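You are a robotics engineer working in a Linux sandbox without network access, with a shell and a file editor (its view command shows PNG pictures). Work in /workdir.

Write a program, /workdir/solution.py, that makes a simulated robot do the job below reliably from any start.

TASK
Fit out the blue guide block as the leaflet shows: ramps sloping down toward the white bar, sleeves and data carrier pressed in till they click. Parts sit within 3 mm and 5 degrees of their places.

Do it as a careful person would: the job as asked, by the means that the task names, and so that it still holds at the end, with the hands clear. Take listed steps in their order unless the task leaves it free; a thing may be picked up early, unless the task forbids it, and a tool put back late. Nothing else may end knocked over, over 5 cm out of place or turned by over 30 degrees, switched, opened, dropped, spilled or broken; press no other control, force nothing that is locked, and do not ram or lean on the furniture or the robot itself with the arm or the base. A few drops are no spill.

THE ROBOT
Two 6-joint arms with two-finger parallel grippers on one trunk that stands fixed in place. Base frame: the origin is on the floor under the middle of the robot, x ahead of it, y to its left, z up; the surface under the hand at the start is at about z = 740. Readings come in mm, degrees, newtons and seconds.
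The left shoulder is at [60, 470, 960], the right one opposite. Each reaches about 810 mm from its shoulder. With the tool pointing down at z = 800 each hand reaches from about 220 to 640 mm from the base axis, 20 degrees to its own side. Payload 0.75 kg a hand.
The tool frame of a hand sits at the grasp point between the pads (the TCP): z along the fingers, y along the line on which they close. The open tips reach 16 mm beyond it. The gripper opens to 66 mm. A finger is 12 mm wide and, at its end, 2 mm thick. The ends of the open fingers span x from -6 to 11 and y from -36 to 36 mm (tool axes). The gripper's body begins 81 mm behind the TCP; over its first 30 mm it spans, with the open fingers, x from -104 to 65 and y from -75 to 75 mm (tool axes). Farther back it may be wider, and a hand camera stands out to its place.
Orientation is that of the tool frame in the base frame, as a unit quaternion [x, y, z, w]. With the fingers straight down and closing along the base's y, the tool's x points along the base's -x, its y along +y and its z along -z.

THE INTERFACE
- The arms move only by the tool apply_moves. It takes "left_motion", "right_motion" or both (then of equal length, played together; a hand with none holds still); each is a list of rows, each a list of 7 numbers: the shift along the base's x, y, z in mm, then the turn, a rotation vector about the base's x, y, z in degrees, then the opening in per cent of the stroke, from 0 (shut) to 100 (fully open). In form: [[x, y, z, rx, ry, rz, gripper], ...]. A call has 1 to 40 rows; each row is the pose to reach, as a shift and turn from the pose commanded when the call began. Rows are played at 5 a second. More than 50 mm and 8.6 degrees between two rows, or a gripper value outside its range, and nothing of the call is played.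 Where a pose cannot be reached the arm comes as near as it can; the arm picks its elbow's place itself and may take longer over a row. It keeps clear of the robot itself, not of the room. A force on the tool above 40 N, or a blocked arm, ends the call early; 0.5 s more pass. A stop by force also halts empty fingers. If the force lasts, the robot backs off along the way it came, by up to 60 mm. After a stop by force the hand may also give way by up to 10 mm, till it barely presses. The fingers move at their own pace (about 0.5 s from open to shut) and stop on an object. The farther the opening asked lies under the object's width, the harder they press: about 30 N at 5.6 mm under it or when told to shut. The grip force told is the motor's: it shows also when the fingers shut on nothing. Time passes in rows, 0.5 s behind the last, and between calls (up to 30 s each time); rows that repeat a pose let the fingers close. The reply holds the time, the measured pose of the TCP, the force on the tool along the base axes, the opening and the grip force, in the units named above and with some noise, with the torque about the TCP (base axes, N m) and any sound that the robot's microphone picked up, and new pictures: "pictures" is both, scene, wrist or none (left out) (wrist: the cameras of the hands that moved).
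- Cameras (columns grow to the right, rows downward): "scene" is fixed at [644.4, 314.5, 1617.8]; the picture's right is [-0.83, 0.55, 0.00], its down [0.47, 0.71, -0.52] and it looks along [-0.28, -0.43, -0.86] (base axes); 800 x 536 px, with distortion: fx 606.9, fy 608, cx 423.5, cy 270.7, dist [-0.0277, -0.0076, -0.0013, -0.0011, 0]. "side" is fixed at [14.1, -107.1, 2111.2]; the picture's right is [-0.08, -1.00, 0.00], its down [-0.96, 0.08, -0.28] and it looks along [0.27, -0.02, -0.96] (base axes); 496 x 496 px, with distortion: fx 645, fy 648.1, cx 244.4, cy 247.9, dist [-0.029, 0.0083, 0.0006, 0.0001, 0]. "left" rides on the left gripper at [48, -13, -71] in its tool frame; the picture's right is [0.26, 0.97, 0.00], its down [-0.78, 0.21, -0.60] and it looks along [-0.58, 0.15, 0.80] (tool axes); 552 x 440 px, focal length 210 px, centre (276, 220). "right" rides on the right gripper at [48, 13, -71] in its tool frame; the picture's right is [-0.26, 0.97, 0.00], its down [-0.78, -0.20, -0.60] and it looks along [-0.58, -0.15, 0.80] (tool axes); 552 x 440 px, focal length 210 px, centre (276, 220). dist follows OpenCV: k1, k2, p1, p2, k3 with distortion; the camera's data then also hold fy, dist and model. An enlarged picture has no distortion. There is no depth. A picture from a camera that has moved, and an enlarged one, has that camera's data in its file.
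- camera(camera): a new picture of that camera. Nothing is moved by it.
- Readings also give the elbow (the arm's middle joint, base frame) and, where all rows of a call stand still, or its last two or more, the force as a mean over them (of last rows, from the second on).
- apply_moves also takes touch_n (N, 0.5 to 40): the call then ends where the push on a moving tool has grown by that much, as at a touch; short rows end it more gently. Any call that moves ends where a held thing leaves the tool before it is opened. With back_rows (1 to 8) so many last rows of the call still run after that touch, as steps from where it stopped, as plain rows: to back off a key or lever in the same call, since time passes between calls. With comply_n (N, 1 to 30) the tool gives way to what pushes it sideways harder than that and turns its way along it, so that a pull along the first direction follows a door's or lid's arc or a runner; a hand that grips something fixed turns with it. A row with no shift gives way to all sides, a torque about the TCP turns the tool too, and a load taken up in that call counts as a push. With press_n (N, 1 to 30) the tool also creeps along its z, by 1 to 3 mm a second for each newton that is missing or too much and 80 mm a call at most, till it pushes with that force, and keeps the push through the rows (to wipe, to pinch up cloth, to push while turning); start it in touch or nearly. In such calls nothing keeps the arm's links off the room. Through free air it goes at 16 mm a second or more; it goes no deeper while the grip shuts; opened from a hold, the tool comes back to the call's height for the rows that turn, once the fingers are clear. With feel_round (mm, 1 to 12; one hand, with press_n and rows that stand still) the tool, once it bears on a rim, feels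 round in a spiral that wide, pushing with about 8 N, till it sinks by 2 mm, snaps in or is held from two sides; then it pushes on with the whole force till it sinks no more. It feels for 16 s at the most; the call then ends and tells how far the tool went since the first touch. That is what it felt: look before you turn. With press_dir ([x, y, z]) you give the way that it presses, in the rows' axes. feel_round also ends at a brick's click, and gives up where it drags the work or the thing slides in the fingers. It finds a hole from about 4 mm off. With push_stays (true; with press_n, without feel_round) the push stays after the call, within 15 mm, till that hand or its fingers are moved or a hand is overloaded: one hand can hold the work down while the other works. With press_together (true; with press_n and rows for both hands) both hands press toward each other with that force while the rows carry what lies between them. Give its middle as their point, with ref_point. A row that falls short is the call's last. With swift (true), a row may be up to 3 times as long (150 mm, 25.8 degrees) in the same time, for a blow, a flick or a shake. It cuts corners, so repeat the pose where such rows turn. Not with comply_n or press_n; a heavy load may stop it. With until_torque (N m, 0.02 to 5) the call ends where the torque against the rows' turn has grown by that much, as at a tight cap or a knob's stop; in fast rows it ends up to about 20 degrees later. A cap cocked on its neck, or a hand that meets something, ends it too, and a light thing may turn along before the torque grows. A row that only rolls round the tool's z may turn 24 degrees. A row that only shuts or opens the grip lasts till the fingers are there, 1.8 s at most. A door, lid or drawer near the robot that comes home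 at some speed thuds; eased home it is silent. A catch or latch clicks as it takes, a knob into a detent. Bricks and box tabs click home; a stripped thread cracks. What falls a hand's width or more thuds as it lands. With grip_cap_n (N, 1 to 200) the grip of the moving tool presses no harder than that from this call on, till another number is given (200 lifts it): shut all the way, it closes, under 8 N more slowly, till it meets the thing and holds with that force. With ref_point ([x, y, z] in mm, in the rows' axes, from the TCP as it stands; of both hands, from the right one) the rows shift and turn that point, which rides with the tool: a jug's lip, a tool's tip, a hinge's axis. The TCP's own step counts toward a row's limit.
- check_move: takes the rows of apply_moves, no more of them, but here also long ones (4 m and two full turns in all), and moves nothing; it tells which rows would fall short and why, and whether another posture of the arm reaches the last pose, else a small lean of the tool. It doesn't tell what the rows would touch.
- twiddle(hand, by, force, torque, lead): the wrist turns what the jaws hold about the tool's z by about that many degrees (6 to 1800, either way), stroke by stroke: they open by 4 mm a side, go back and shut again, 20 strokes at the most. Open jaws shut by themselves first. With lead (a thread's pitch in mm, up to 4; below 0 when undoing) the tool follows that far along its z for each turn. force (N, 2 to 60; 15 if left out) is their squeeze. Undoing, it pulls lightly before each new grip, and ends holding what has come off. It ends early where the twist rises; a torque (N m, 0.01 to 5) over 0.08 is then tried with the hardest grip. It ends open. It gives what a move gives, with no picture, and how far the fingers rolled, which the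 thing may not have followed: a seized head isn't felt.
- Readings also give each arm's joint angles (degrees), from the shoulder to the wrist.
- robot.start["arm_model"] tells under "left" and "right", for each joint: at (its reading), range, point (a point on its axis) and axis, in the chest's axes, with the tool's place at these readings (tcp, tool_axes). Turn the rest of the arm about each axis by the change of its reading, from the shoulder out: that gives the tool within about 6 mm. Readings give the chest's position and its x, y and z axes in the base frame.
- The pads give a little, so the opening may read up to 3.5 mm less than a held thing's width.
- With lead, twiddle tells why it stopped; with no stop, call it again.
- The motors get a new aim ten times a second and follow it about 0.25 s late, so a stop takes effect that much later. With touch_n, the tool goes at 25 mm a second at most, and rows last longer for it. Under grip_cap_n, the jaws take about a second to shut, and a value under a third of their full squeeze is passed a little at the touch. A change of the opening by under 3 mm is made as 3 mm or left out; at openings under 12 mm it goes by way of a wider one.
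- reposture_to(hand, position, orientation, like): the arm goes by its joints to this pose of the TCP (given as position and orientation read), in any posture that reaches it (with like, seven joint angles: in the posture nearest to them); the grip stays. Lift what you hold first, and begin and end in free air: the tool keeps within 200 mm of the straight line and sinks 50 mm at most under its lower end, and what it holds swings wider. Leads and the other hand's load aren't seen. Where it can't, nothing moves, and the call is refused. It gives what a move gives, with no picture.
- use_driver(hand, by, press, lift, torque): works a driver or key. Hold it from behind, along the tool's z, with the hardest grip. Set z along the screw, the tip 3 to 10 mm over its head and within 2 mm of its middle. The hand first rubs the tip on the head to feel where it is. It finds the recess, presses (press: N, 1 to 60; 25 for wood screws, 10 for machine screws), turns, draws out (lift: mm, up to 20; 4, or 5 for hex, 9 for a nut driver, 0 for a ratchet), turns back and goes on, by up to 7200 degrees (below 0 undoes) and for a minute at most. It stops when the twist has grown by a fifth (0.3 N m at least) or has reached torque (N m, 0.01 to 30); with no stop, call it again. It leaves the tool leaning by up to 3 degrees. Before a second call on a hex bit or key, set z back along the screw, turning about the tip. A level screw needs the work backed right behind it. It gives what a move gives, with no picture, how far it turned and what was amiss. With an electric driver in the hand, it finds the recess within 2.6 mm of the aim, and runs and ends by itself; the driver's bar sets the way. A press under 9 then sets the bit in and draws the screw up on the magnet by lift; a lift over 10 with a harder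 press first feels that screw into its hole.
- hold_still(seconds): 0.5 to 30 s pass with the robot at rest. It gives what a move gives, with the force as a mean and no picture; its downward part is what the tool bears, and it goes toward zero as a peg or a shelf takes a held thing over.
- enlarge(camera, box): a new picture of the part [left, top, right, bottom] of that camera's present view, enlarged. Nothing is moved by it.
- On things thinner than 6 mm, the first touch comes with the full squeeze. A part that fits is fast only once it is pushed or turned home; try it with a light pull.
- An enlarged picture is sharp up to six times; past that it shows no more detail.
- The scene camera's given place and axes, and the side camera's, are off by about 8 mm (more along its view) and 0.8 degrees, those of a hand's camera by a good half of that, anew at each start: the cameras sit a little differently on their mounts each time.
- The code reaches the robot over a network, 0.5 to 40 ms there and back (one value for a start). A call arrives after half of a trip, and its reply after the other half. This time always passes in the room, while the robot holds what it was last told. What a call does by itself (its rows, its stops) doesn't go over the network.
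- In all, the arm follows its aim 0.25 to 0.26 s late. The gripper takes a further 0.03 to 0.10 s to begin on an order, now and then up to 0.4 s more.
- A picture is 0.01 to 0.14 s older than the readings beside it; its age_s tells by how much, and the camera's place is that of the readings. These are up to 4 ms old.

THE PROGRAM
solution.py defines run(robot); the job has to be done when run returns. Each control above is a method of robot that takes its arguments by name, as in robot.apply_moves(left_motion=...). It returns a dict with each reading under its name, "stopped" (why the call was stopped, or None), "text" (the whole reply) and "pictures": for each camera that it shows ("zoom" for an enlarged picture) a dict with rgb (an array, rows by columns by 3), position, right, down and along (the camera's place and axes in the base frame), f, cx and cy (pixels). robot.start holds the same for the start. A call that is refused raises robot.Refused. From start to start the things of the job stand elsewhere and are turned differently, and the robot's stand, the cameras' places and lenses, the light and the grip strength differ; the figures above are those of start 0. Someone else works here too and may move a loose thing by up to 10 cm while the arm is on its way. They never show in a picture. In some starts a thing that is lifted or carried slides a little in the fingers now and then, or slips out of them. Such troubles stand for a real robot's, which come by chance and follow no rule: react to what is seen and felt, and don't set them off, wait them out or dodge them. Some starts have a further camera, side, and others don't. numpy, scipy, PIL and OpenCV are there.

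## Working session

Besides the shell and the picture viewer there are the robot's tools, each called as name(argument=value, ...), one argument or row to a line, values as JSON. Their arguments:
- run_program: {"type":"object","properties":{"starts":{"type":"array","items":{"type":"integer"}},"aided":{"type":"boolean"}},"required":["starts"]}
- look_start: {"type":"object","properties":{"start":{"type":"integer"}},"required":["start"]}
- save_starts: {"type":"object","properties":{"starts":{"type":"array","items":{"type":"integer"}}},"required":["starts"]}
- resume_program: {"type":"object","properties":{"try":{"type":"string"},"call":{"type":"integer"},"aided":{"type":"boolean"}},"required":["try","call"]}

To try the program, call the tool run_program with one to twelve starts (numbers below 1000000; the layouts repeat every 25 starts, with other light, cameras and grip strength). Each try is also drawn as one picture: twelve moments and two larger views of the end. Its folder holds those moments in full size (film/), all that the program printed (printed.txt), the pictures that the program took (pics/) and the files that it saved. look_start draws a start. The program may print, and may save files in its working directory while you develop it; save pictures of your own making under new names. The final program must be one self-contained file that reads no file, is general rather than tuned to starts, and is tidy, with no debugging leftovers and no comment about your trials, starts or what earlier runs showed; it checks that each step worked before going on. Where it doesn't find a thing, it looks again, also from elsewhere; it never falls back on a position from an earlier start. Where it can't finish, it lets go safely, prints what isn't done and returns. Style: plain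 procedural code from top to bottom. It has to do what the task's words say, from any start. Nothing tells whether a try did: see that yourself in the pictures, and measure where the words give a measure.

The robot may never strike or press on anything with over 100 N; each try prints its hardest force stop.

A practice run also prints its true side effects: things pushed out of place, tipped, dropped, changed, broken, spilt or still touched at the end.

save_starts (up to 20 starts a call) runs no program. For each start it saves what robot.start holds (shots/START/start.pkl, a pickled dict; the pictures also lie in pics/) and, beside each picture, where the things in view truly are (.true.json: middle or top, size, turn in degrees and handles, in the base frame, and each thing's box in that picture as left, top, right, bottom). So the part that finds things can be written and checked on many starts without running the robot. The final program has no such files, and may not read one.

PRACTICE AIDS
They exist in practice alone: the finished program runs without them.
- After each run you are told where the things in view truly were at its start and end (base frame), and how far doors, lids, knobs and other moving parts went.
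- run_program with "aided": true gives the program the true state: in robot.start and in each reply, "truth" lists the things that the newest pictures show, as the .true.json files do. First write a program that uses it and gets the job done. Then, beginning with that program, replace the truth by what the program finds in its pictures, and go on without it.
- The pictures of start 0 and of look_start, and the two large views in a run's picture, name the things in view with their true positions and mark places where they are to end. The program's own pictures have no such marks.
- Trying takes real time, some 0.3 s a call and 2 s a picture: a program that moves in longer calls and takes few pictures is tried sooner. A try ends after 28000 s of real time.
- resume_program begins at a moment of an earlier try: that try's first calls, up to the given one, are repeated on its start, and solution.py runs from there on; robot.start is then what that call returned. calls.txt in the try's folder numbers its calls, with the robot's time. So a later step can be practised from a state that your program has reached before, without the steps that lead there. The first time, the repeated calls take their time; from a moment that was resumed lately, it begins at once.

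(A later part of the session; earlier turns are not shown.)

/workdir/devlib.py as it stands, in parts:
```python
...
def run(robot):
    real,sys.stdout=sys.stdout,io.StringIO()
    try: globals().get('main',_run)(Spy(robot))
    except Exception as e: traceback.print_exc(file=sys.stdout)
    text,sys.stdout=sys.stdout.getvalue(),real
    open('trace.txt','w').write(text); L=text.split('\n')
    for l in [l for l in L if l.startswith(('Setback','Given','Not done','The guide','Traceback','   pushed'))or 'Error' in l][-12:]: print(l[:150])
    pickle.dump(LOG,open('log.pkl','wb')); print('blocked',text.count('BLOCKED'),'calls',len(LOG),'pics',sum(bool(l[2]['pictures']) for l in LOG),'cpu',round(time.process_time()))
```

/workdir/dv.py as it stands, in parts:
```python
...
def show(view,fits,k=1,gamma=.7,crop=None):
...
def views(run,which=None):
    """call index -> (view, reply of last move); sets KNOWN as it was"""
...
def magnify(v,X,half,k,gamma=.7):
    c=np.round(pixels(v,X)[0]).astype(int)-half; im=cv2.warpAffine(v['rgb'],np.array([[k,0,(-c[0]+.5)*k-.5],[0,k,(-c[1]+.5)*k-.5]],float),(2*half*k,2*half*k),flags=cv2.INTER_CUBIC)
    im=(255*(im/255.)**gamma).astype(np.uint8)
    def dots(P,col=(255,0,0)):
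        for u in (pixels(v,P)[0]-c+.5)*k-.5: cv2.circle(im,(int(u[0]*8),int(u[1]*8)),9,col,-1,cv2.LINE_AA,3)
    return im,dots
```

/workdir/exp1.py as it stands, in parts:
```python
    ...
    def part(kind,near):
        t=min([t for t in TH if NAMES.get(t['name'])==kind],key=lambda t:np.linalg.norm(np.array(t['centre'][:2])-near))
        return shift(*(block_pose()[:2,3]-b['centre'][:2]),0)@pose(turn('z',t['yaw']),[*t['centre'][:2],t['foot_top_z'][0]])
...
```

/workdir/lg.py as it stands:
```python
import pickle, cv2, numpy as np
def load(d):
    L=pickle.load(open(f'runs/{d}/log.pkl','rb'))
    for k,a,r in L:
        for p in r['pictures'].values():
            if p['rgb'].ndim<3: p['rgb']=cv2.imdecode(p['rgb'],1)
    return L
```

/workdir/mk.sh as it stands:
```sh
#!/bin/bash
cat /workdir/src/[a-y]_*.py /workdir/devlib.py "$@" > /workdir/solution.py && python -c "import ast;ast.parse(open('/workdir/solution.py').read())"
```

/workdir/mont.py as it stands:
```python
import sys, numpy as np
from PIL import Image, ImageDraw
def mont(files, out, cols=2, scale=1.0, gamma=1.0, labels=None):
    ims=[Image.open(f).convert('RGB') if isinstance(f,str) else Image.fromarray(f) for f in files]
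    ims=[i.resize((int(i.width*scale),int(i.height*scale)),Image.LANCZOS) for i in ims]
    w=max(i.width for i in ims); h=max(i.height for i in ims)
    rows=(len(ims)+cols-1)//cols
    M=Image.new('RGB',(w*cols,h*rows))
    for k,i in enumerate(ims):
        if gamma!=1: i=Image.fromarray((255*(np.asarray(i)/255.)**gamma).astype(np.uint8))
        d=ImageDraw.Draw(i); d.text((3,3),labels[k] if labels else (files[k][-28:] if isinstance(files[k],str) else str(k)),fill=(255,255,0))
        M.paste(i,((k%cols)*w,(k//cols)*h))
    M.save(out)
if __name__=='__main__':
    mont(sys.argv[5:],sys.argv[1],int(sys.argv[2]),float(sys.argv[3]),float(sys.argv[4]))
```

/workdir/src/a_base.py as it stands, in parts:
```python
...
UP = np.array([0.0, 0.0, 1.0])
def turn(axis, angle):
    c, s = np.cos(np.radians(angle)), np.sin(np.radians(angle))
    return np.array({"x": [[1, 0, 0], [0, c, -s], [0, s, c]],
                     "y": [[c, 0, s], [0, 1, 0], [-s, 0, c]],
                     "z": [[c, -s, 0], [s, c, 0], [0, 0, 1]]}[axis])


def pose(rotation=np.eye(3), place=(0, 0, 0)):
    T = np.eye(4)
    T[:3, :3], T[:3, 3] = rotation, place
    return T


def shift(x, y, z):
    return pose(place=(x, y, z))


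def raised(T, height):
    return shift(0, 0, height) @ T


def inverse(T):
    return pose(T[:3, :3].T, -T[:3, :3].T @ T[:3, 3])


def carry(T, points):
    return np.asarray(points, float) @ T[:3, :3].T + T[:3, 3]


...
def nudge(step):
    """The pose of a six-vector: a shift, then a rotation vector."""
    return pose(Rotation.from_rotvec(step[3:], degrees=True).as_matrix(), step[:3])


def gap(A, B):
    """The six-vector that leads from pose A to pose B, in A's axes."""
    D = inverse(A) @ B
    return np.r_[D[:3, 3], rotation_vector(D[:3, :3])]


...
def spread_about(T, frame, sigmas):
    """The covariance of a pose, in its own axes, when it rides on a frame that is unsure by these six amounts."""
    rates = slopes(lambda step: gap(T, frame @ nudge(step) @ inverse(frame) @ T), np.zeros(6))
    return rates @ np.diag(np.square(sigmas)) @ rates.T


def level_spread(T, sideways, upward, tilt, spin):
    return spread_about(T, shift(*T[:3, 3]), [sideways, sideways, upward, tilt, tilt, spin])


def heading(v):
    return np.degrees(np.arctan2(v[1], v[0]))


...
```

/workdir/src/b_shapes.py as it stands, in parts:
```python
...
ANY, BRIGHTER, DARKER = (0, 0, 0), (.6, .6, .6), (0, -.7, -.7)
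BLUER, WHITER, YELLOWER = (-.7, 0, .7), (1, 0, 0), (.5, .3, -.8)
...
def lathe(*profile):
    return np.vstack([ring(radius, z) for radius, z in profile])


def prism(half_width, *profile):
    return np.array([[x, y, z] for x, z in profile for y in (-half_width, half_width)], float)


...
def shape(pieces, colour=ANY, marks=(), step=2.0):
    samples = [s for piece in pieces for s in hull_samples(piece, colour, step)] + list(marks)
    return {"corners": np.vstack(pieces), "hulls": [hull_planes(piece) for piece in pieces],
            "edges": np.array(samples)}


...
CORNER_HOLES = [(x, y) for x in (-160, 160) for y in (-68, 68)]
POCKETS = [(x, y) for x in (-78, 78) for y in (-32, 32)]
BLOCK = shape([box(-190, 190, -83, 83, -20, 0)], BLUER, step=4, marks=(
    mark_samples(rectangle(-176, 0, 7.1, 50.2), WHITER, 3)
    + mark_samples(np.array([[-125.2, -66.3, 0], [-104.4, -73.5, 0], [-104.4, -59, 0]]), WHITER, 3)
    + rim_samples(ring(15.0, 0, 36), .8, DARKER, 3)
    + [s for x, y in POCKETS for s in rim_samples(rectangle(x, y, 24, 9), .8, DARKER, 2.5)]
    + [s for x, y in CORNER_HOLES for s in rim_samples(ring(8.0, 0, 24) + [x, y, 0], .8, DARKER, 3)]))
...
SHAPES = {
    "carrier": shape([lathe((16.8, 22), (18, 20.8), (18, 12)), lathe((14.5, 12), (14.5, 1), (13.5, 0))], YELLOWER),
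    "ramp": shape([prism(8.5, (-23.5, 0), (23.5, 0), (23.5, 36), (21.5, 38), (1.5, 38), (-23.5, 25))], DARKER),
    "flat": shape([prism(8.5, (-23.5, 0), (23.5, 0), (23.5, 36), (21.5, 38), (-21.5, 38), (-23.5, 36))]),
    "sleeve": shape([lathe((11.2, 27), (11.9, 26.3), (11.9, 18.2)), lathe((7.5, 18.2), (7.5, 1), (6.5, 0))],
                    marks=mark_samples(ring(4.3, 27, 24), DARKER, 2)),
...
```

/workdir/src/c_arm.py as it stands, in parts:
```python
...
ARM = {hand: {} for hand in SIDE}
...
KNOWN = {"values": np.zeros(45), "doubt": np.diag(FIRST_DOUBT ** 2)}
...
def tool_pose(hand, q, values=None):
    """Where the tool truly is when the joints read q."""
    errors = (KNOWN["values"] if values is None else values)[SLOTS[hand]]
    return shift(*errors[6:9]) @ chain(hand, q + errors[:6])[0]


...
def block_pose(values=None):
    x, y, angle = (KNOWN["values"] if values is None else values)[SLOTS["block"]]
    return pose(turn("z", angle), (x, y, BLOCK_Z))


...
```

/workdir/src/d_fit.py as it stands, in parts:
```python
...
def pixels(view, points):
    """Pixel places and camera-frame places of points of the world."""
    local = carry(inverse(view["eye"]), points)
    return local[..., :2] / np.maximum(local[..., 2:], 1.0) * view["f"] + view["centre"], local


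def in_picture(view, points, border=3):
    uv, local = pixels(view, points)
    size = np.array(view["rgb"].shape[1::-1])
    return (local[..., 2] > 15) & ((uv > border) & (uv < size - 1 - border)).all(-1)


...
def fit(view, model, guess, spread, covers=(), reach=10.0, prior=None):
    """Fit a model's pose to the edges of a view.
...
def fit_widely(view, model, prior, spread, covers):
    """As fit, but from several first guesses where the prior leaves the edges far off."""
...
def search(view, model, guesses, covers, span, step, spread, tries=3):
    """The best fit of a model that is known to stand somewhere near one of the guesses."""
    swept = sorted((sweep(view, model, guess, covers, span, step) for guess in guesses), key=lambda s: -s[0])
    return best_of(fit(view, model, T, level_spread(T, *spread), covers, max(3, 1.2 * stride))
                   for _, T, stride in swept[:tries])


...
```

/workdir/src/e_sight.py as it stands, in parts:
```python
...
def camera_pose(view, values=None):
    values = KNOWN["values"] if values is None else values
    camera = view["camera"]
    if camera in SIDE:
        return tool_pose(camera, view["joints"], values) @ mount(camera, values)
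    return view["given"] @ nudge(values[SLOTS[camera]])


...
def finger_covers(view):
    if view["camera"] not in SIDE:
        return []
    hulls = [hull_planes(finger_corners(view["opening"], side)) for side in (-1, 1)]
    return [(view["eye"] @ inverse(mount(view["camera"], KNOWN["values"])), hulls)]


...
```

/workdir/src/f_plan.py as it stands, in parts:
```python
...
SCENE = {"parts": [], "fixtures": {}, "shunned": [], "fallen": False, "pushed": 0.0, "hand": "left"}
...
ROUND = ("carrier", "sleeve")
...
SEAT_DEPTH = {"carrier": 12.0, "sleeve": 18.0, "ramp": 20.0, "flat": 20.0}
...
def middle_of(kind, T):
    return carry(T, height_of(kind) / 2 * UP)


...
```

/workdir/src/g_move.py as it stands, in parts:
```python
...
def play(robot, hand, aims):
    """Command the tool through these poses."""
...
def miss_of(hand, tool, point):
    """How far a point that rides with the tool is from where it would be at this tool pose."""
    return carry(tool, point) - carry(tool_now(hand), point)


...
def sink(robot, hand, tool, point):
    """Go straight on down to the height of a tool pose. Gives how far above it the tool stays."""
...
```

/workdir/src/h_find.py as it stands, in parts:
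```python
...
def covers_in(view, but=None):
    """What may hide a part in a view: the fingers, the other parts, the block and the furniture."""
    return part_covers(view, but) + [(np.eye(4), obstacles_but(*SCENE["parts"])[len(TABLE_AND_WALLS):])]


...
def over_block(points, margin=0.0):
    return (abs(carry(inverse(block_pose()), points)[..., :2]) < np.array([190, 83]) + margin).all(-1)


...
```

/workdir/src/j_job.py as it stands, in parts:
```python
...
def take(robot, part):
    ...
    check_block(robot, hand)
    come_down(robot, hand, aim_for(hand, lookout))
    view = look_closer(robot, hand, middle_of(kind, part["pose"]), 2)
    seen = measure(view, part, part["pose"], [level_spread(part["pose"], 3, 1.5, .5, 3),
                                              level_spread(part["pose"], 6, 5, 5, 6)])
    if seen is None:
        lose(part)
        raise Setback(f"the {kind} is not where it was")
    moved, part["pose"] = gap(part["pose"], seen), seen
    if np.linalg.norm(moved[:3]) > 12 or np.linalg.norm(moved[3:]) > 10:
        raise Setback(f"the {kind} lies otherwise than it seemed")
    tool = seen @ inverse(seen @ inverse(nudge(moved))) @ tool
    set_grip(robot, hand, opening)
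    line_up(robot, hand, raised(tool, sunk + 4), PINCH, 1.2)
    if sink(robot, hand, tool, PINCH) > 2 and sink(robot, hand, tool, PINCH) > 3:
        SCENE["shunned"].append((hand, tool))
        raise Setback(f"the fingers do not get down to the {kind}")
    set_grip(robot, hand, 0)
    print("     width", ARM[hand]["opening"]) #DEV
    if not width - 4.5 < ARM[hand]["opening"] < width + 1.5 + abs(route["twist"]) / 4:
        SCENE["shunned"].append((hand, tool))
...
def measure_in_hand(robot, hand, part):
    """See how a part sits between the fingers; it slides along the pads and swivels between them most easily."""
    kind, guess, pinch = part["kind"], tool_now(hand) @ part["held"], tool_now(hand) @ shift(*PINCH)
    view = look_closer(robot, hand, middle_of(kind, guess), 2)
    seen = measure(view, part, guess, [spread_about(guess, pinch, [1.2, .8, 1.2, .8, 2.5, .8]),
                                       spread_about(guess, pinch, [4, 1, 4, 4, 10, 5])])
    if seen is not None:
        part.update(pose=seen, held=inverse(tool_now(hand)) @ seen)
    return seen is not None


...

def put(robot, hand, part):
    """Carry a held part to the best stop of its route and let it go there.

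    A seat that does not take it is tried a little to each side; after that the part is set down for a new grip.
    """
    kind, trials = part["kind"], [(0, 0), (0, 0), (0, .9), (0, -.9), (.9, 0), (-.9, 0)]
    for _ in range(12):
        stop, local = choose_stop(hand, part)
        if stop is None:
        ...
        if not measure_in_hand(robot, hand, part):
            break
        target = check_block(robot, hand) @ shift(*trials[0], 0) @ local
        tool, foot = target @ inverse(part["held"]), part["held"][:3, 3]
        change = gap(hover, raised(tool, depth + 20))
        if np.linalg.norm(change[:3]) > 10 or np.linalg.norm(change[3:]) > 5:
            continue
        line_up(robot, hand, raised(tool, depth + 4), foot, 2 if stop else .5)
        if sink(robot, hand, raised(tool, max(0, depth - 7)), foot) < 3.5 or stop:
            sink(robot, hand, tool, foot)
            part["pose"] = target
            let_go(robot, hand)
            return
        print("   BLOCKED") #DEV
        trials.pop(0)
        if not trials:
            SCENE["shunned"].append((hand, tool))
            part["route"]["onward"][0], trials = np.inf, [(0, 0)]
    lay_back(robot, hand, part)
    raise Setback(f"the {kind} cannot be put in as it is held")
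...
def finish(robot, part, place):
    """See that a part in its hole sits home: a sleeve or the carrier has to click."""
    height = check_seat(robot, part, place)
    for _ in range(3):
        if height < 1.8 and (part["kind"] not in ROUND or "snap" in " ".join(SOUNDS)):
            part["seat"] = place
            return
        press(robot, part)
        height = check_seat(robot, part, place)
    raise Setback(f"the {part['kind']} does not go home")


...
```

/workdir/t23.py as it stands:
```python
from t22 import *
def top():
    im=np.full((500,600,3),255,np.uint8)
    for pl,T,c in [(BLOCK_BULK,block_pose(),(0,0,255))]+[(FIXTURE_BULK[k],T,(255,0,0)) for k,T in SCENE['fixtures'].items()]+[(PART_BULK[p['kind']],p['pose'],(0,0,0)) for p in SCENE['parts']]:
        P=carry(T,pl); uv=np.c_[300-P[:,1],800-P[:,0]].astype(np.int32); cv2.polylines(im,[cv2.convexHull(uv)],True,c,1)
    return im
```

View /workdir/my/a.png

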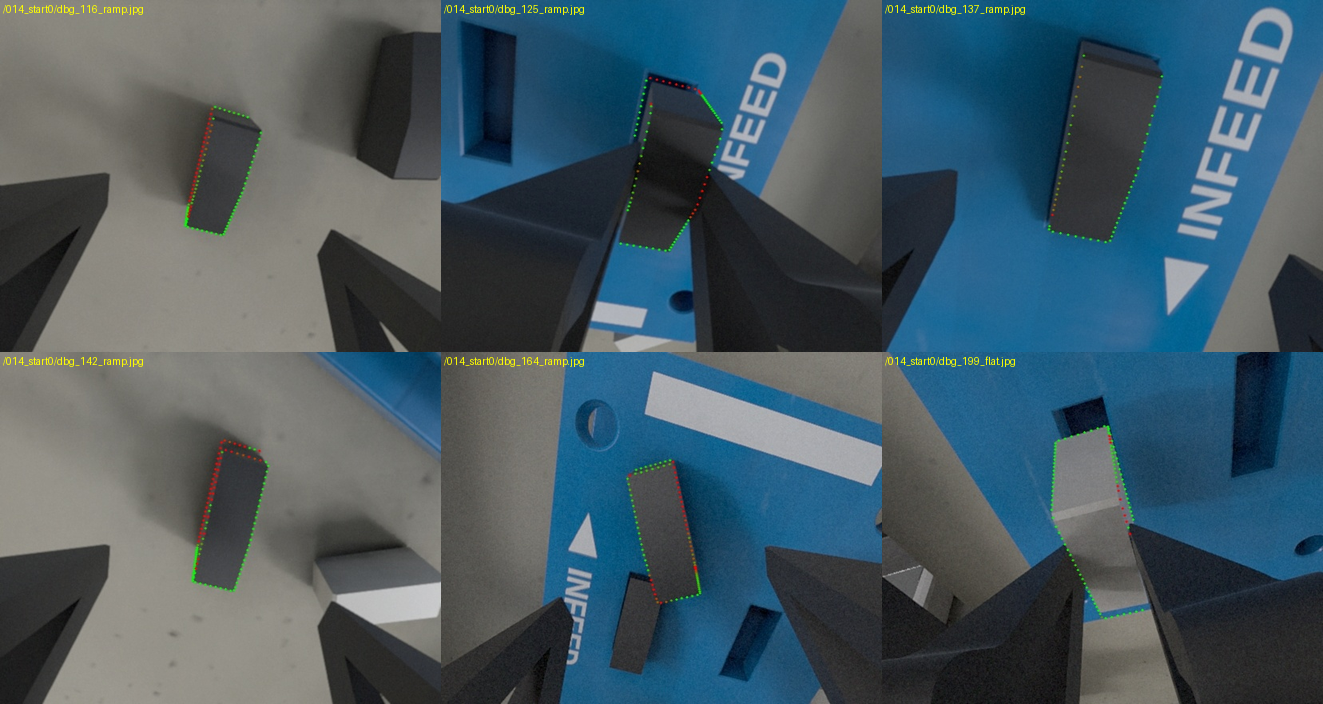

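```bash
cd /workdir && cat > t37.py <<'E'
exec(open('dv.py').read())
import sys,re
from scipy.optimize import minimize
def cases(run,kind):
    L,V=views(run); T=open(f'runs/{run}/trace.txt').read().split('\n'); out=[]
    for i,l in enumerate(T):
        m=re.match(r'\s+@ (\d+) '+kind,l)
        if not m: continue
        c=int(m.group(1)); v=V[c]
        if c>260: continue
        KNOWN.update(v['known']); SCENE.update(v['scene']); v['eye']=camera_pose(v)
        centre=v['eye'][:3,3]
        parts=[p for p in SCENE['parts'] if p['kind']==kind]
        mm=re.search(r'measure \w+ \[(.*?)\]',T[i-1]); g=np.array(mm.group(1).split(),float)
        held=v['opening']<50
        p=min(parts,key=lambda p:np.linalg.norm(pixels(v,middle_of(kind,p['pose']))[0]-[276,220])+1e4*(not in_picture(v,middle_of(kind,p['pose']))))
        if held:
            p=[p for p in parts if 'held' in p and not p['seat']][-1]
            P=tool_pose(v['camera'],v['joints'])@p['held']@nudge(g); sp=level_spread(P,2,2,2,2); mode='hand'
        else:
            P=p['pose']
            if over_block(P[:3,3]):
                b=V[c-1]; b['eye']=camera_pose(b)
                fb=fit(b,BLOCK,block_pose(),level_spread(block_pose(),1,1,.3,.3),finger_covers(b),3)
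                loc=inverse(block_pose())@P
                if loc[2,3]<-5:
                    pl=min(POCKETS if kind not in ROUND else [(0,0)]+CORNER_HOLES,key=lambda q:np.hypot(*(loc[:2,3]-q))); P=fb['pose']@shift(*pl,-SEAT_DEPTH[kind]); mode='seat'; sp=level_spread(P,.3,.15,.1,.5)
                else: continue
            else:
                P=P@nudge(g); P=pose(turn('z',heading(P[:,0])),P[:3,3]); ray=P[:3,3]+19*UP-centre; P[:3,3]+=ray*(740-P[2,3])/ray[2]; mode='table'; sp=level_spread(P,2,.7,.3,2)
        out.append((c,v,P,sp,covers_in(v,p),mode))
    return out
def model(kind,x):
    if kind=='flat':
        w,l,h,c=x; return shape([prism(w,(-l,0),(l,0),(l,h-c),(l-c,h),(c-l,h),(-l,h-c))])
    w,l,h,c,k,lo=x; return shape([prism(w,(-l,0),(l,0),(l,h-c),(l-c,h),(k,h),(-l,lo))],DARKER)
def score(kind,x,C,say=False):
    M=model(kind,x); tot=0
    for c,v,P,sp,cov,mode in C:
        f=fit(v,M,P,sp,cov,4)
        if 'dbg' not in f: continue
        r,cl=f['dbg'][3],f['dbg'][4]; g=gap(P,f['pose'])
        s=((cl*np.exp(-.5*(r/.15)**2)).mean())-.004*g@np.linalg.inv(sp)@g; tot+=s
        if say: print(c,mode,g,round(s,2),round(f['share'],2))
    return tot/len(C)
if __name__=='__main__':
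  for kind,x in (('flat',[8.5,23.5,38,2]),('ramp',[8.5,23.5,38,2,1.5,25])):
    C=cases('014_start0',kind)+cases('014_start12',kind); x=np.array(x,float)
    print(kind,len(C),score(kind,x,C))
    for st in (.2,.2,.1,.1):
        for i in range(len(x)):
            k=1 if i<2 else 2 if i<4 else 4
            tr={d:score(kind,x+d*st*k*(np.arange(len(x))==i),C) for d in (-2,-1,0,1,2)}
            x[i]+=max(tr,key=tr.get)*st*k
        print(x,max(tr.values()))
    score(kind,x,C,True)
E
OMP_NUM_THREADS=1 timeout 550 python t37.py
```

```text
Traceback (most recent call last):
  File "/workdir/t37.py", line 48, in <module>
    C=cases('014_start0',kind)+cases('014_start12',kind); x=np.array(x,float)
                               ~~~~~^^^^^^^^^^^^^^^^^^^^
  File "/workdir/t37.py", line 23, in cases
    b=V[c-1]; b['eye']=camera_pose(b)
      ~^^^^^
KeyError: 251
```

```bash
cd /workdir && sed -i "s#b=V\[c-1\]; b\['eye'\]#b=V[max(k for k in V if k<c)]; b['eye']#" t37.py && sed -i "s#                b=V\[max#                if c-1 not in V: continue\n                b=V[max#" t37.py && OMP_NUM_THREADS=1 timeout 550 python t37.py
```

```text
flat 9 0.5240226629794023
[ 8.9 23.9 37.6  1.2] 0.857445853155883
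[ 8.9 24.1 37.2  1.2] 0.8703309480450268
[ 8.9 24.1 37.   1.2] 0.8735569923397323
[ 8.9 24.1 37.   1.2] 0.8735569923397323
190 table [-0.71  0.16 -0.18 -0.01 -0.01 -0.07] 0.81 0.95
199 hand [-0.66  0.42 -0.5   0.64 -1.28 -0.5 ] 0.65 0.91
210 seat [ 0.36 -0.18  0.03  0.02  0.02 -0.54] 0.88 0.97
223 seat [ 0.39 -0.24  0.05  0.02  0.02 -0.06] 0.94 0.97
235 seat [ 0.46 -0.12  0.07  0.01  0.02 -0.04] 0.93 0.98
248 seat [ 0.69 -0.22  0.09  0.02  0.03 -0.01] 0.89 0.98
252 seat [ 0.49 -0.2   0.07  0.01  0.02 -0.04] 0.93 0.98
228 table [-0.26 -0.5   0.4  -0.01 -0.01  0.08] 0.92 0.96
239 hand [-0.14 -0.25 -1.85 -0.14 -0.83  0.2 ] 0.91 0.97
ramp 19 0.538695277227941
[ 8.7 23.9 37.6  1.2  2.3 24.2] 0.6363827722866099
[ 8.7 23.9 37.6  1.2  1.5 24.2] 0.6378138850741051
[ 8.8 24.  37.2  1.4  2.3 23.8] 0.6642717640656288
[ 8.8 23.9 37.2  1.2  2.3 23.8] 0.6649837323411998
116 table [-0.13 -0.16  0.23 -0.05 -0.07  0.13] 0.59 0.68
125 hand [-0.7  -0.27 -0.32 -0.22 -0.13  0.24] 0.53 0.71
137 seat [ 0.15  0.22 -0.04 -0.02  0.01  0.28] 0.74 0.93
142 table [ 0.91  0.17 -0.12  0.06  0.02 -0.48] 0.56 0.63
152 hand [ 0.71  0.35 -1.72 -0.18  0.76  0.01] 0.78 0.9
174 hand [ 0.61 -0.3  -1.67  0.54  0.57  0.23] 0.64 0.89
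185 seat [ 0.46 -0.07 -0.02 -0.    0.03 -0.33] 0.65 0.87
95 table [-0.29 -0.08  0.49 -0.1   0.11  0.07] 0.44 0.48
115 table [-0.29 -0.08  0.51 -0.02  0.1   0.02] 0.48 0.52
123 hand [-0.36 -0.29 -0.01 -0.77 -0.02 -0.1 ] 0.74 0.77
137 seat [-0.16 -0.22  0.02  0.01 -0.    0.11] 0.73 0.91
150 seat [ 0.33 -0.04 -0.04  0.01  0.01 -0.07] 0.65 0.87
156 table [ 0.02 -0.05  0.27 -0.25  0.04 -0.11] 0.69 0.73
165 hand [-0.17  0.75 -0.97  1.49  0.03  0.43] 0.84 0.85
174 hand [ 0.2   0.58 -0.67  1.15 -0.96  0.94] 0.85 0.94
184 hand [ 0.17  0.65 -0.63  1.28 -0.86  1.01] 0.89 0.94
191 hand [ 0.21  0.68 -0.52  1.29 -0.99  1.01] 0.77 0.85
206 seat [ 0.32  0.04 -0.02 -0.    0.01 -0.02] 0.37 0.4
222 seat [ 0.47  0.66 -0.01 -0.04  0.02 -0.05] 0.71 0.86
```

```bash
cd /workdir && cat > t38.py <<'E'
exec(open('t37.py').read().split("if __name__")[0])
ims=[]
for kind,x,sel in (('flat',[8.8,23.9,38,1.2],[(0,199),(1,239),(1,228)]),('ramp',[8.8,23.9,38,1.2,2.3,24.5],[(0,152),(1,184),(1,156)])):
    CC=[cases('014_start0',kind),cases('014_start12',kind)]
    for r,cc in sel:
        c,v,P,sp,cov,mode=[k for k in CC[r] if k[0]==cc][0]
        M=model(kind,x); f=fit(v,M,P,sp,cov,4)
        im,dots=magnify(v,middle_of(kind,f['pose']),125,2,.55)
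        dots(carry(f['pose'],M['corners'])); ims.append(im)
mont(ims,'my/a.png',3)
E
OMP_NUM_THREADS=1 python t38.py
```

```text
(no output)
```

View /workdir/my/a.png

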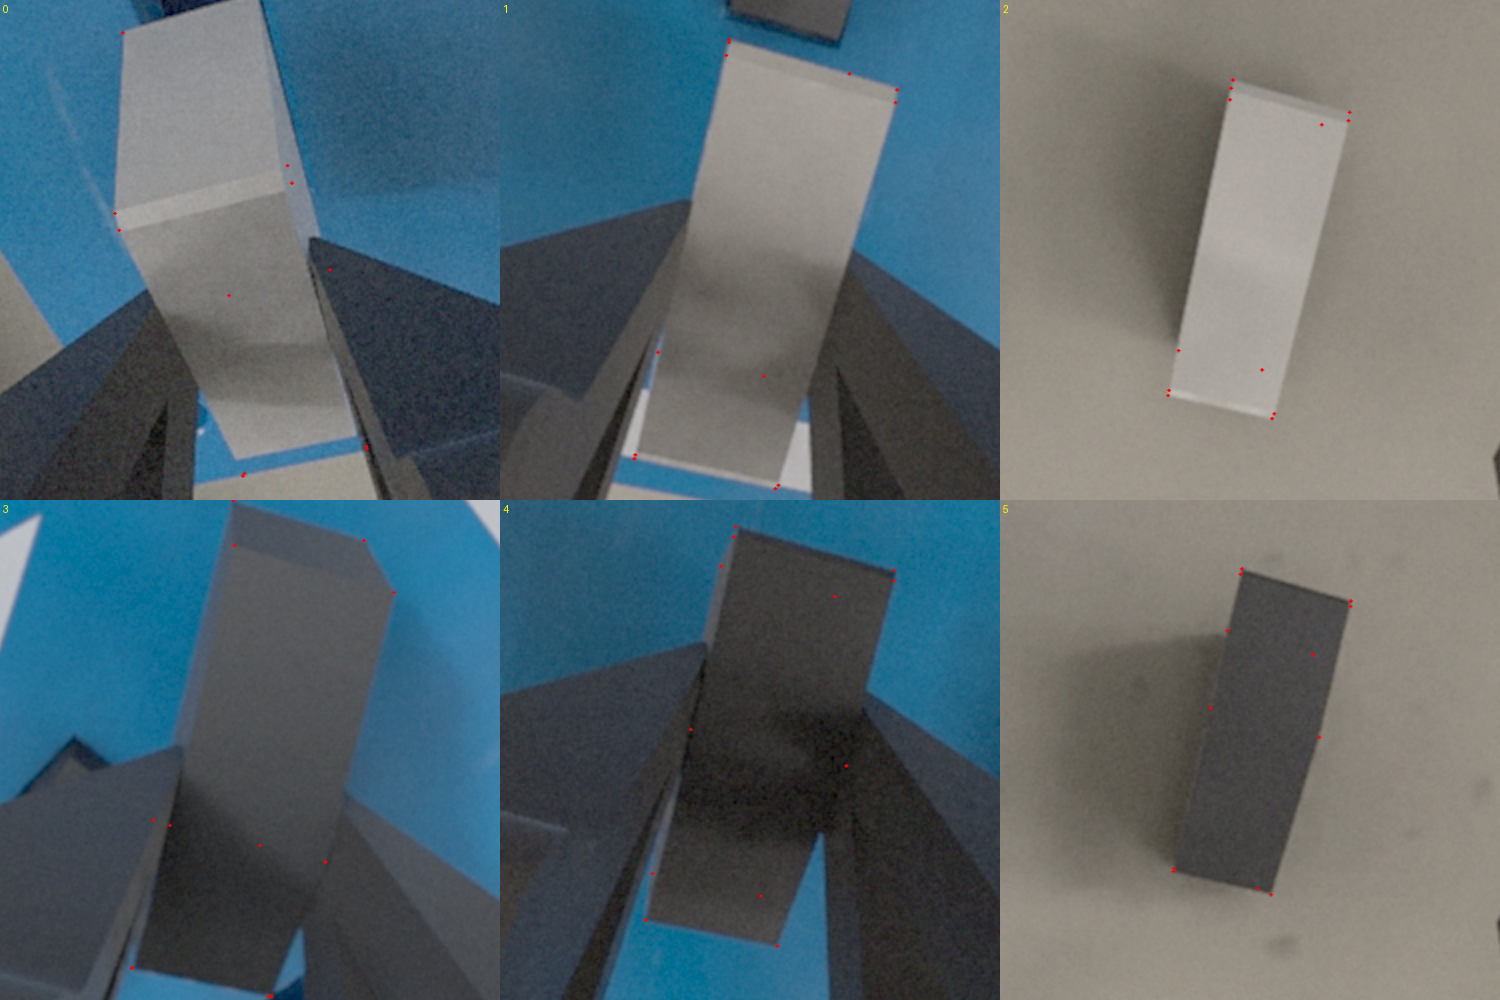

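```bash
cd /workdir && cat > t39.py <<'E'
exec(open('t37.py').read().split("if __name__")[0])
def sc(M,case):
    c,v,P,sp,cov,mode=case
    f=fit(v,M,P,sp,cov,3.5)
    if 'dbg' not in f: return 0
    r,cl=f['dbg'][3],f['dbg'][4]; g=gap(P,f['pose'])
    return ((cl*np.exp(-.5*(r/.1)**2)).mean())-.004*g@np.linalg.inv(sp)@g
for kind,rest in (('flat',[38,1.5]),('ramp',[38,1.5,2,24.5])):
    C=cases('014_start0',kind)+cases('014_start12',kind)
    W=[8.5,8.6,8.7,8.8,8.9]; Ls=[23.5,23.7,23.9,24.1]
    S=np.zeros((len(C),len(W),len(Ls)))
    for i,w in enumerate(W):
        for j,l in enumerate(Ls):
            M=model(kind,[w,l]+rest)
            S[:,i,j]=[sc(M,c) for c in C]
    for c,s in zip(C,S):
        i,j=np.unravel_index(s.argmax(),s.shape); print(kind,c[0],c[5],W[i],Ls[j],s.max().round(2),s[0,0].round(2),s[2,1].round(2))
    print(S.mean(0))
E
OMP_NUM_THREADS=1 timeout 550 python t39.py
```

```text
flat 190 table 8.8 24.1 0.78 0.52 0.77
flat 199 hand 8.6 24.1 0.71 0.67 0.6
flat 210 seat 8.8 23.7 0.91 0.34 0.88
flat 223 seat 8.8 24.1 0.9 0.49 0.48
flat 235 seat 8.8 24.1 0.87 0.48 0.45
flat 248 seat 8.8 24.1 0.86 0.4 0.45
flat 252 seat 8.8 23.9 0.85 0.49 0.43
flat 228 table 8.9 24.1 0.92 0.24 0.66
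flat 239 hand 8.5 23.5 0.88 0.88 0.85
[[0.5  0.49 0.51 0.53]
 [0.36 0.42 0.42 0.41]
 [0.52 0.62 0.62 0.58]
 [0.73 0.8  0.82 0.79]
 [0.71 0.73 0.75 0.75]]
ramp 116 table 8.7 23.9 0.58 0.42 0.56
ramp 125 hand 8.9 23.5 0.53 0.43 0.46
ramp 137 seat 8.7 23.7 0.69 0.45 0.69
ramp 142 table 8.7 23.9 0.55 0.41 0.53
ramp 152 hand 8.8 23.9 0.74 0.53 0.69
ramp 174 hand 8.8 23.9 0.56 0.37 0.51
ramp 185 seat 8.7 23.7 0.63 0.35 0.63
ramp 95 table 8.7 23.9 0.43 0.23 0.36
ramp 115 table 8.7 23.9 0.46 0.25 0.4
ramp 123 hand 8.6 24.1 0.73 0.7 0.65
ramp 137 seat 8.7 23.9 0.68 0.42 0.68
ramp 150 seat 8.7 23.9 0.54 0.35 0.53
ramp 156 table 8.7 23.9 0.69 0.48 0.62
ramp 165 hand 8.5 24.1 0.82 0.71 0.66
ramp 174 hand 8.8 23.5 0.81 0.65 0.69
ramp 184 hand 8.8 24.1 0.87 0.58 0.72
ramp 191 hand 8.8 24.1 0.73 0.56 0.67
ramp 206 seat 8.7 24.1 0.41 0.33 0.32
ramp 222 seat 8.7 23.5 0.63 0.3 0.63
[[0.45 0.46 0.44 0.42]
 [0.5  0.52 0.5  0.47]
 [0.54 0.58 0.58 0.55]
 [0.49 0.53 0.57 0.57]
 [0.45 0.45 0.48 0.51]]
```

```bash
cd /workdir && python - <<'E'
import re
p='src/b_shapes.py'; s=open(p).read()
s=s.replace('''prism(8.5, (-23.5, 0), (23.5, 0), (23.5, 36), (21.5, 38), (1.5, 38), (-23.5, 25))], DARKER)''','''prism(8.7, (-23.8, 0), (23.8, 0), (23.8, 36.5), (22.3, 38), (2, 38), (-23.8, 24.5))], DARKER)''')
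s=s.replace('''prism(8.5, (-23.5, 0), (23.5, 0), (23.5, 36), (21.5, 38), (-21.5, 38), (-23.5, 36))])''','''prism(8.8, (-23.8, 0), (23.8, 0), (23.8, 36.5), (22.3, 38), (-22.3, 38), (-23.8, 36.5))])''')
open(p,'w').write(s)
E
cat > t40.py <<'E'
exec(open('t37.py').read().split("if __name__")[0])
def sc(M,case):
    c,v,P,sp,cov,mode=case
    f=fit(v,M,P,sp,cov,4.5)
    if 'dbg' not in f: return 0
    r,cl=f['dbg'][3],f['dbg'][4]; g=gap(P,f['pose'])
    return ((cl*np.exp(-.5*(r/.1)**2)).mean())-.004*g@np.linalg.inv(sp)@g
C=cases('014_start0','carrier')+cases('014_start12','carrier')
W=[14.3,14.5,14.75,15]; Ls=[17.9,18,18.1]
S=np.zeros((len(C),len(W),len(Ls)))
for i,w in enumerate(W):
    for j,l in enumerate(Ls):
        M=shape([lathe((l-1.2, 22), (l, 20.8), (l, 12)), lathe((w, 12), (w, 1), (w-1, 0))], YELLOWER)
        S[:,i,j]=[sc(M,c) for c in C]
for c,s in zip(C,S):
    i,j=np.unravel_index(s.argmax(),s.shape); print(c[0],c[5],W[i],Ls[j],s.max().round(2),s[:,1].round(2))
ims=[]
for c,v,P,sp,cov,mode in [C[1],C[-3]]:
    f=fit(v,SHAPES['carrier'],P,sp,cov,4); ims.append(show(v,[f]))
for c,v,P,sp,cov,mode in cases('014_start12','ramp'):
    if c in (95,156,165,174):
        f=fit(v,SHAPES['ramp'],P,sp,cov,4); ims.append(show(v,[f],gamma=.55)); print(c,f['share'],f['count'],v['level'],v['grain'])
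mont(ims,'my/a.png',3,.9)
E
OMP_NUM_THREADS=1 timeout 550 python t40.py
```

```text
57 table 14.3 18.1 0.73 [0.72 0.72 0.72 0.72]
67 hand 15 18.1 0.73 [0.5  0.61 0.71 0.7 ]
76 hand 15 18.1 0.71 [0.46 0.59 0.69 0.69]
82 hand 15 18.1 0.69 [0.46 0.57 0.67 0.68]
87 hand 15 18.1 0.69 [0.48 0.59 0.67 0.67]
97 seat 14.3 18.1 0.6 [0.36 0.36 0.36 0.36]
110 seat 14.3 18.1 0.86 [0.81 0.81 0.81 0.81]
56 table 14.3 18.1 0.7 [0.69 0.69 0.69 0.65]
66 hand 15 18 0.76 [0.5  0.62 0.73 0.76]
76 seat 14.3 18.1 0.59 [0.37 0.37 0.37 0.37]
89 seat 14.3 18.1 0.85 [0.82 0.82 0.82 0.82]
95 0.4866448276791397 32.60520345450236 107.0 1.5451163174393665
156 0.7306930621875607 60.647524161567546 94.0 1.488755980861244
165 0.7187415639311985 32.34337037690394 83.0 1.6117884837485563
174 0.8290674726095474 43.94057604830601 80.0 1.587353572017819
```

View /workdir/my/a.png

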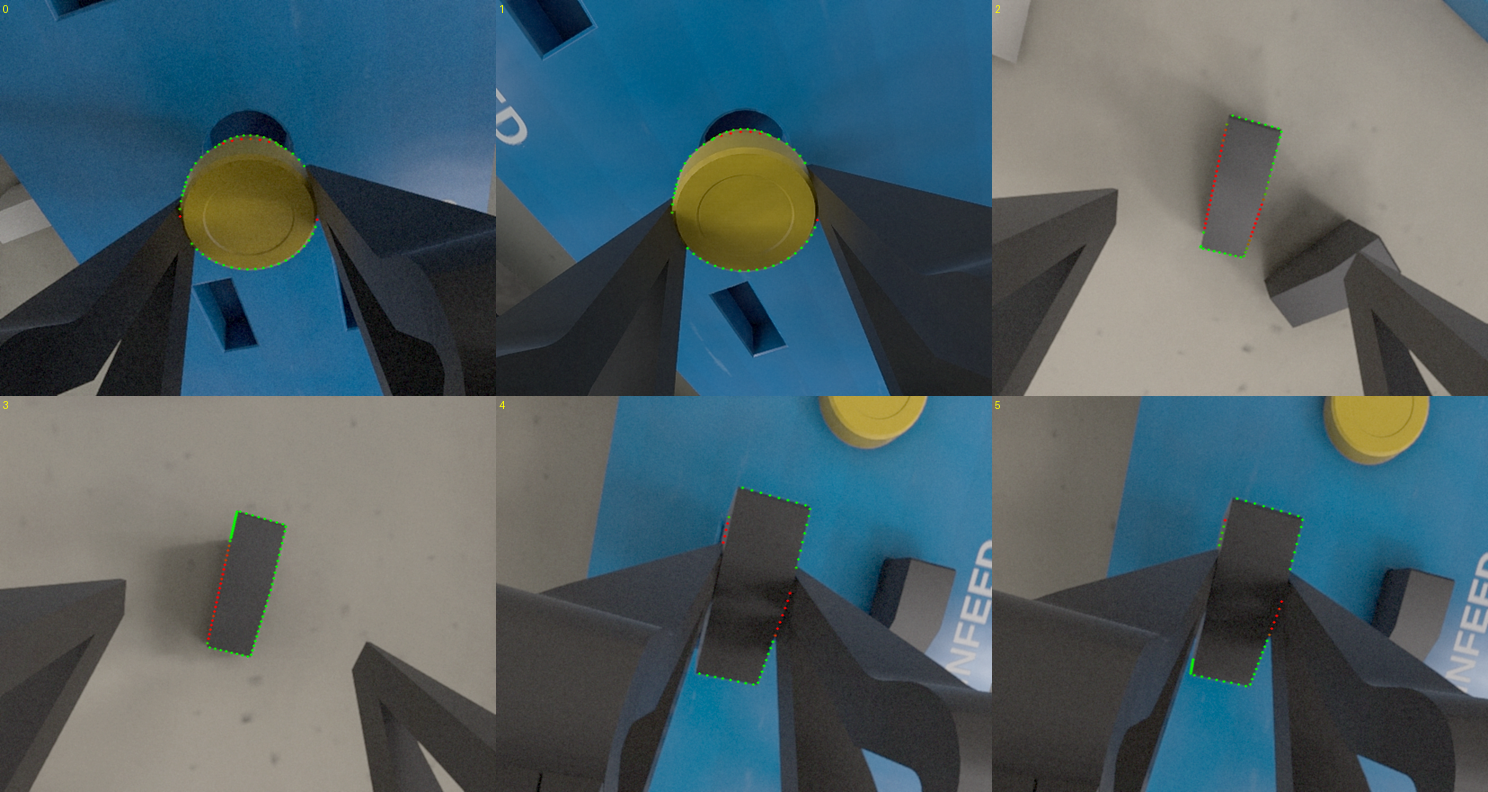

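```bash
cd /workdir && sed -i 's/lathe((14.5, 12), (14.5, 1), (13.5, 0))/lathe((14.8, 12), (14.8, 1), (13.8, 0))/; s/lathe((16.8, 22), (18, 20.8), (18, 12))/lathe((16.85, 22), (18.05, 20.8), (18.05, 12))/; s/lathe((7.5, 18.2), (7.5, 1), (6.5, 0))/lathe((7.75, 18.2), (7.75, 1), (6.75, 0))/' src/b_shapes.py && cat > t41.py <<'E'
exec(open('t37.py').read().split("if __name__")[0])
pc=[prism(8.7, (-23.8, 0), (23.8, 0), (23.8, 36.5), (22.3, 38), (2, 38), (-23.8, 24.5))]
Ms=[shape(pc,c) for c in (DARKER,ANY)]
for c,v,P,sp,cov,mode in cases('014_start0','ramp')+cases('014_start12','ramp'):
    s=''
    for M in Ms:
        f=fit_widely(v,M,P,sp if mode!='table' else level_spread(P,3,1.5,.5,3),cov); s+=f" | {gap(P,f['pose'])} {f['share']:.2f} {f['count']:.0f}"
    print(c,mode,s)
E
OMP_NUM_THREADS=1 python t41.py; cat t34.py | head -30; cat t35.py | head -40
```

```text
116 table  | [ 0.02 -0.08  0.27 -0.04 -0.03  0.09] 0.68 66 | [ 0.03  0.06  0.27  0.2  -0.03  0.19] 0.88 81
125 hand  | [-0.44 -0.2  -0.54 -0.25 -0.14  0.27] 0.71 52 | [-1.57 -0.2  -1.57  0.34  1.59 -0.14] 0.71 61
137 seat  | [ 0.34  0.29 -0.04 -0.03  0.01  0.26] 0.93 47 | [ 0.34  0.28 -0.04 -0.03  0.01  0.24] 0.93 48
142 table  | [ 0.74  0.09  0.01  0.09 -0.06 -0.54] 0.63 71 | [ 0.77 -0.01 -0.04 -0.08 -0.07 -0.47] 0.84 88
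152 hand  | [ 0.59  0.26 -1.82 -0.15  0.45 -0.06] 0.83 63 | [ 0.55  0.17 -1.77 -0.31  0.47 -0.17] 0.87 66
174 hand  | [ 0.52 -0.21 -1.74  0.43  0.23  0.3 ] 0.84 73 | [ 0.52 -0.2  -1.74  0.45  0.21  0.33] 0.85 74
185 seat  | [ 0.32  0.02 -0.01 -0.01  0.02 -0.33] 0.85 57 | [ 0.32  0.02 -0.   -0.01  0.02 -0.24] 0.93 60
95 table  | [-0.21 -0.05  0.7  -0.13  0.11  0.03] 0.49 33 | [-0.2   0.07  0.75  0.06  0.08  0.1 ] 0.71 48
115 table  | [-0.19 -0.04  0.74 -0.03  0.09  0.05] 0.50 35 | [-0.19  0.02  0.75  0.09  0.08  0.07] 0.70 49
123 hand  | [-0.29 -0.27 -0.64 -0.54 -0.57  0.15] 0.79 43 | [-0.28 -0.28 -0.62 -0.61 -0.47  0.16] 0.85 46
137 seat  | [-0.01 -0.16  0.02  0.    0.    0.12] 0.91 48 | [-0.02 -0.17  0.03  0.01  0.    0.11] 0.93 48
150 seat  | [ 0.53 -0.25 -0.05  0.02  0.03 -0.03] 0.87 51 | [ 0.56 -0.25 -0.05  0.03  0.03 -0.05] 0.90 52
156 table  | [-0.08 -0.08  0.55 -0.39  0.03  0.01] 0.75 62 | [-0.06 -0.13  0.53 -0.48  0.    0.03] 0.81 67
165 hand  | [-0.17  0.45 -1.2   0.89  0.09  0.25] 0.79 44 | [-0.04  0.96 -1.07  1.82 -0.21  0.64] 0.86 52
174 hand  | [-0.18  0.39 -1.25  0.85 -0.03  0.37] 0.84 44 | [-0.22  0.34 -1.32  0.78  0.06  0.34] 0.84 45
184 hand  | [ 0.32  0.73 -0.66  1.29 -1.08  1.02] 0.86 46 | [ 0.01  0.41 -0.98  0.78 -0.42  0.6 ] 0.78 42
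191 hand  | [ 0.31  0.86 -0.61  1.53 -1.07  1.06] 0.76 44 | [-0.18  0.47 -1.2   0.98 -0.04  0.51] 0.83 46
206 seat  | [ 0.43  0.05  0.01 -0.01  0.03  0.02] 0.39 26 | [ 0.6   0.13  0.13 -0.01  0.06 -0.11] 0.88 59
222 seat  | [ 0.65  0.47 -0.02 -0.02  0.02 -0.04] 0.82 52 | [ 0.7   0.47  0.01 -0.02  0.03 -0.05] 0.91 56
import pickle,numpy as np
np.set_printoptions(precision=2,suppress=True,linewidth=200)
R=pickle.load(open('my/R.pkl','rb'))
for k in('carrier','ramp','flat','sleeve'):
    A=np.array([[r['f']['share'],r['f']['count'],r['f']['shade'],r['d']] for r in R if r['ok'] and r['kind']==k]); print('OK',k,len(A),np.percentile(A,[0,10,50,90,100],axis=0).T.tolist().__repr__()[:0],*np.percentile(A,[0,10,50,100],axis=0).T)
print('wrong with high share')
for r in sorted([r for r in R if not r['ok'] and r['f']['count']],key=lambda r:-r['f']['share'])[:32]: print(r['run'][4:],r['k'],r['cam'],r['site'][:2],r['kind'],r['f']['pose'][2,2].round(1),'true',r['tk'],round(r['d']),round(r['dy']),'share',r['f']['share'].round(2),round(r['f']['count']),round(float(r['f']['shade']),2))
print('missed',sum(1 for r in R if not r['ok'] and r['near'][1]<25),'of',sum(r['near'][1]<25 for r in R))
for r in R:
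    if not r['f']['count'] and r['near'][1]<25: print('  ',r['run'][4:],r['k'],r['cam'],r['near'][0],r['site'][:2],end=';')
from t23 import *
R=pickle.load(open('my/R.pkl','rb')); VV={}
def view_of(r):
    if r['run'] not in VV: VV[r['run']]=views(r['run'])[1]
    return VV[r['run']][r['k']]
def tile(r,f=None,size=200):
    v=view_of(r); f=f or r['f']; 
    if 'dbg' not in f: return np.zeros((size,2*size,3),np.uint8)
    uv=f['dbg'][0]; k=min(6,.75*size/np.ptp(uv,axis=0).max()); c=(uv.min(0)+uv.max(0))/2
    im=cv2.warpAffine(v['rgb'],np.array([[k,0,size/2-k*c[0]],[0,k,size/2-k*c[1]]]),(size,size),flags=cv2.INTER_CUBIC); im=(255*np.clip(im/1.8/v['level'],0,1)**.8).astype(np.uint8); b=im.copy()
    for u,cl in zip((uv-c)*k+size/2,f['dbg'][4]): cv2.circle(b,(int(u[0]*8),int(u[1]*8)),9,(int(255*(1-cl)),int(255*cl),0),-1,cv2.LINE_AA,3)
    return np.hstack([im,b])
if __name__=='__main__':
    S=[r for r in R if r['ok'] and r['kind']=='sleeve']; S=sorted(S,key=lambda r:r['f']['share'])[::3][:12]+sorted([r for r in R if r['ok'] and r['kind']=='carrier'],key=lambda r:r['f']['share'])[::6][:4]
    mont([tile(r) for r in S],'my/a.png',4,1,labels=[f"{r['cam']} {r['f']['share']:.2f} {r['f']['count']:.0f}" for r in S])
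```

```bash
cd /workdir && python - <<'E'
p='src/b_shapes.py'; s=open(p).read()
s=s.replace("(2, 38), (-23.8, 24.5))], DARKER)","(2, 38), (-23.8, 24.5))])")
open(p,'w').write(s)
p='src/j_job.py'; s=open(p).read()
s=s.replace("[spread_about(guess, pinch, [1.2, .8, 1.2, .8, 2.5, .8]),","[spread_about(guess, pinch, [1, .6, 1, .4, .7, .4]),")
s=s.replace('''        if sink(robot, hand, raised(tool, max(0, depth - 7)), foot) < 3.5 or stop:
            sink(robot, hand, tool, foot)
            part["pose"] = target
''','''        if stop or enter(robot, hand, raised(tool, depth - 7), foot):
            sink(robot, hand, tool, foot)
            part["pose"] = target
''')
s=s.replace('''def put(robot, hand, part):''','''def enter(robot, hand, tool, foot):
    """Lower a part into its hole as far as this tool pose. If it stands on the rim, circle a little till it drops."""
    above = sink(robot, hand, tool, foot)
    for radius in (1.5, 3, 4.5):
        if above < 3.3:
            break
        start, middle = raised(ARM[hand]["aim"], 1.0 * (radius < 2)), carry(ARM[hand]["aim"], foot)
        swings = [nudge([radius * np.cos(a), radius * np.sin(a), 0, 0, 0, radius / 2.5 * np.sin(1.5 * a)])
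                  for a in np.linspace(0, 4 * np.pi, 15)]
        play(robot, hand, [shift(*middle) @ swing @ shift(*-middle) @ start for swing in swings] + [start])
        above = -miss_of(hand, tool, foot)[2]
        print("     wiggle", radius, miss_of(hand, tool, foot), ARM[hand]["force"]) #DEV
    return above < 3.3


def put(robot, hand, part):''')
s=s.replace('''    for _ in range(3):
        if height < 1.8 and''','''    for allowed in (1.8, 2.2, 2.5):
        if height < allowed and''')
s=s.replace('''    moved, part["pose"] = gap(part["pose"], seen), seen
''','''    moved, tool = gap(part["pose"], seen), seen @ inverse(part["pose"]) @ tool
    part["pose"] = seen
''').replace('''    tool = seen @ inverse(seen @ inverse(nudge(moved))) @ tool
''','')
open(p,'w').write(s)
p='devlib.py'; s=open(p).read()
s=s.replace("print('blocked',text.count('BLOCKED'),","print('wiggles',text.count('wiggle'),'blocked',text.count('BLOCKED'),")
open(p,'w').write(s)
E
./mk.sh; cat t33.py
```

```text
from t23 import *
import sys,os
FALLEN=int(os.environ.get('F',0))
def trueparts(i):
    TH=truth(i%25); b=[t for t in TH if t['name']=='guide block'][0]; off=shift(*(block_pose()[:2,3]-b['centre'][:2]),0)
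    return [(NAMES[t['name']],off@pose(turn('z',t['yaw']),[*t['centre'][:2],t['foot_top_z'][0]])) for t in TH if t['name'] in NAMES]
def evaluate(run):
    i=int(run.split('start')[1]); L,V=views(run); SCENE.update(pickle.load(open(f'runs/{run}/scene.pkl','rb'))); SCENE['parts']=[]; R=[]; S=None
    for k,v in V.items():
        if k<40: continue
        KNOWN.update(v['known']); TP=trueparts(i)
        if L[k][0]=='camera': v['eye']=camera_pose(v); S=sites_in(v,740); continue
        if S is None or not len(S) or (k+1 in V and L[k+1][0]=='camera' and v['f']<1300 and v['camera'] not in SIDE): continue
        m=in_picture(v,S+15*UP,70)
        for site in S[m]:
            t0=time.time(); p=identify(v,site,list(SHAPES),30,FALLEN); kind,f=(p['kind'],p['fit']) if p else ('flat',dict(no_fit(np.eye(4)),shade=0)); c=middle_of(kind,f['pose'])
            tk,T=min(TP,key=lambda p:np.linalg.norm(p[1][:2,3]-site[:2])); d0=np.linalg.norm(T[:2,3]-site[:2])
            tk2,T2=min(TP,key=lambda p:np.linalg.norm(p[1][:2,3]-c[:2])); d=np.linalg.norm(T2[:2,3]-c[:2]); dy=(heading(f['pose'][:,0])-heading(T2[:,0])+180)%360-180
            ok=d<14 and tk2==kind and f['pose'][2,2]>.9 and (kind in ROUND or abs(dy)<10 or (kind=='flat' and abs(dy)>170))
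            R.append(dict(run=run,k=k,cam=v['camera'],site=site,near=(tk,d0),kind=kind,ok=ok,d=d,dy=dy,f=f,t=time.time()-t0,tk=tk2))
        S=S[~m]
    return R
if __name__=='__main__':
    R=[r for run in sys.argv[1:] for r in evaluate(run)]; pickle.dump(R,open('my/R.pkl','wb'))
    print(len(R),np.mean([r['t'] for r in R]))
```

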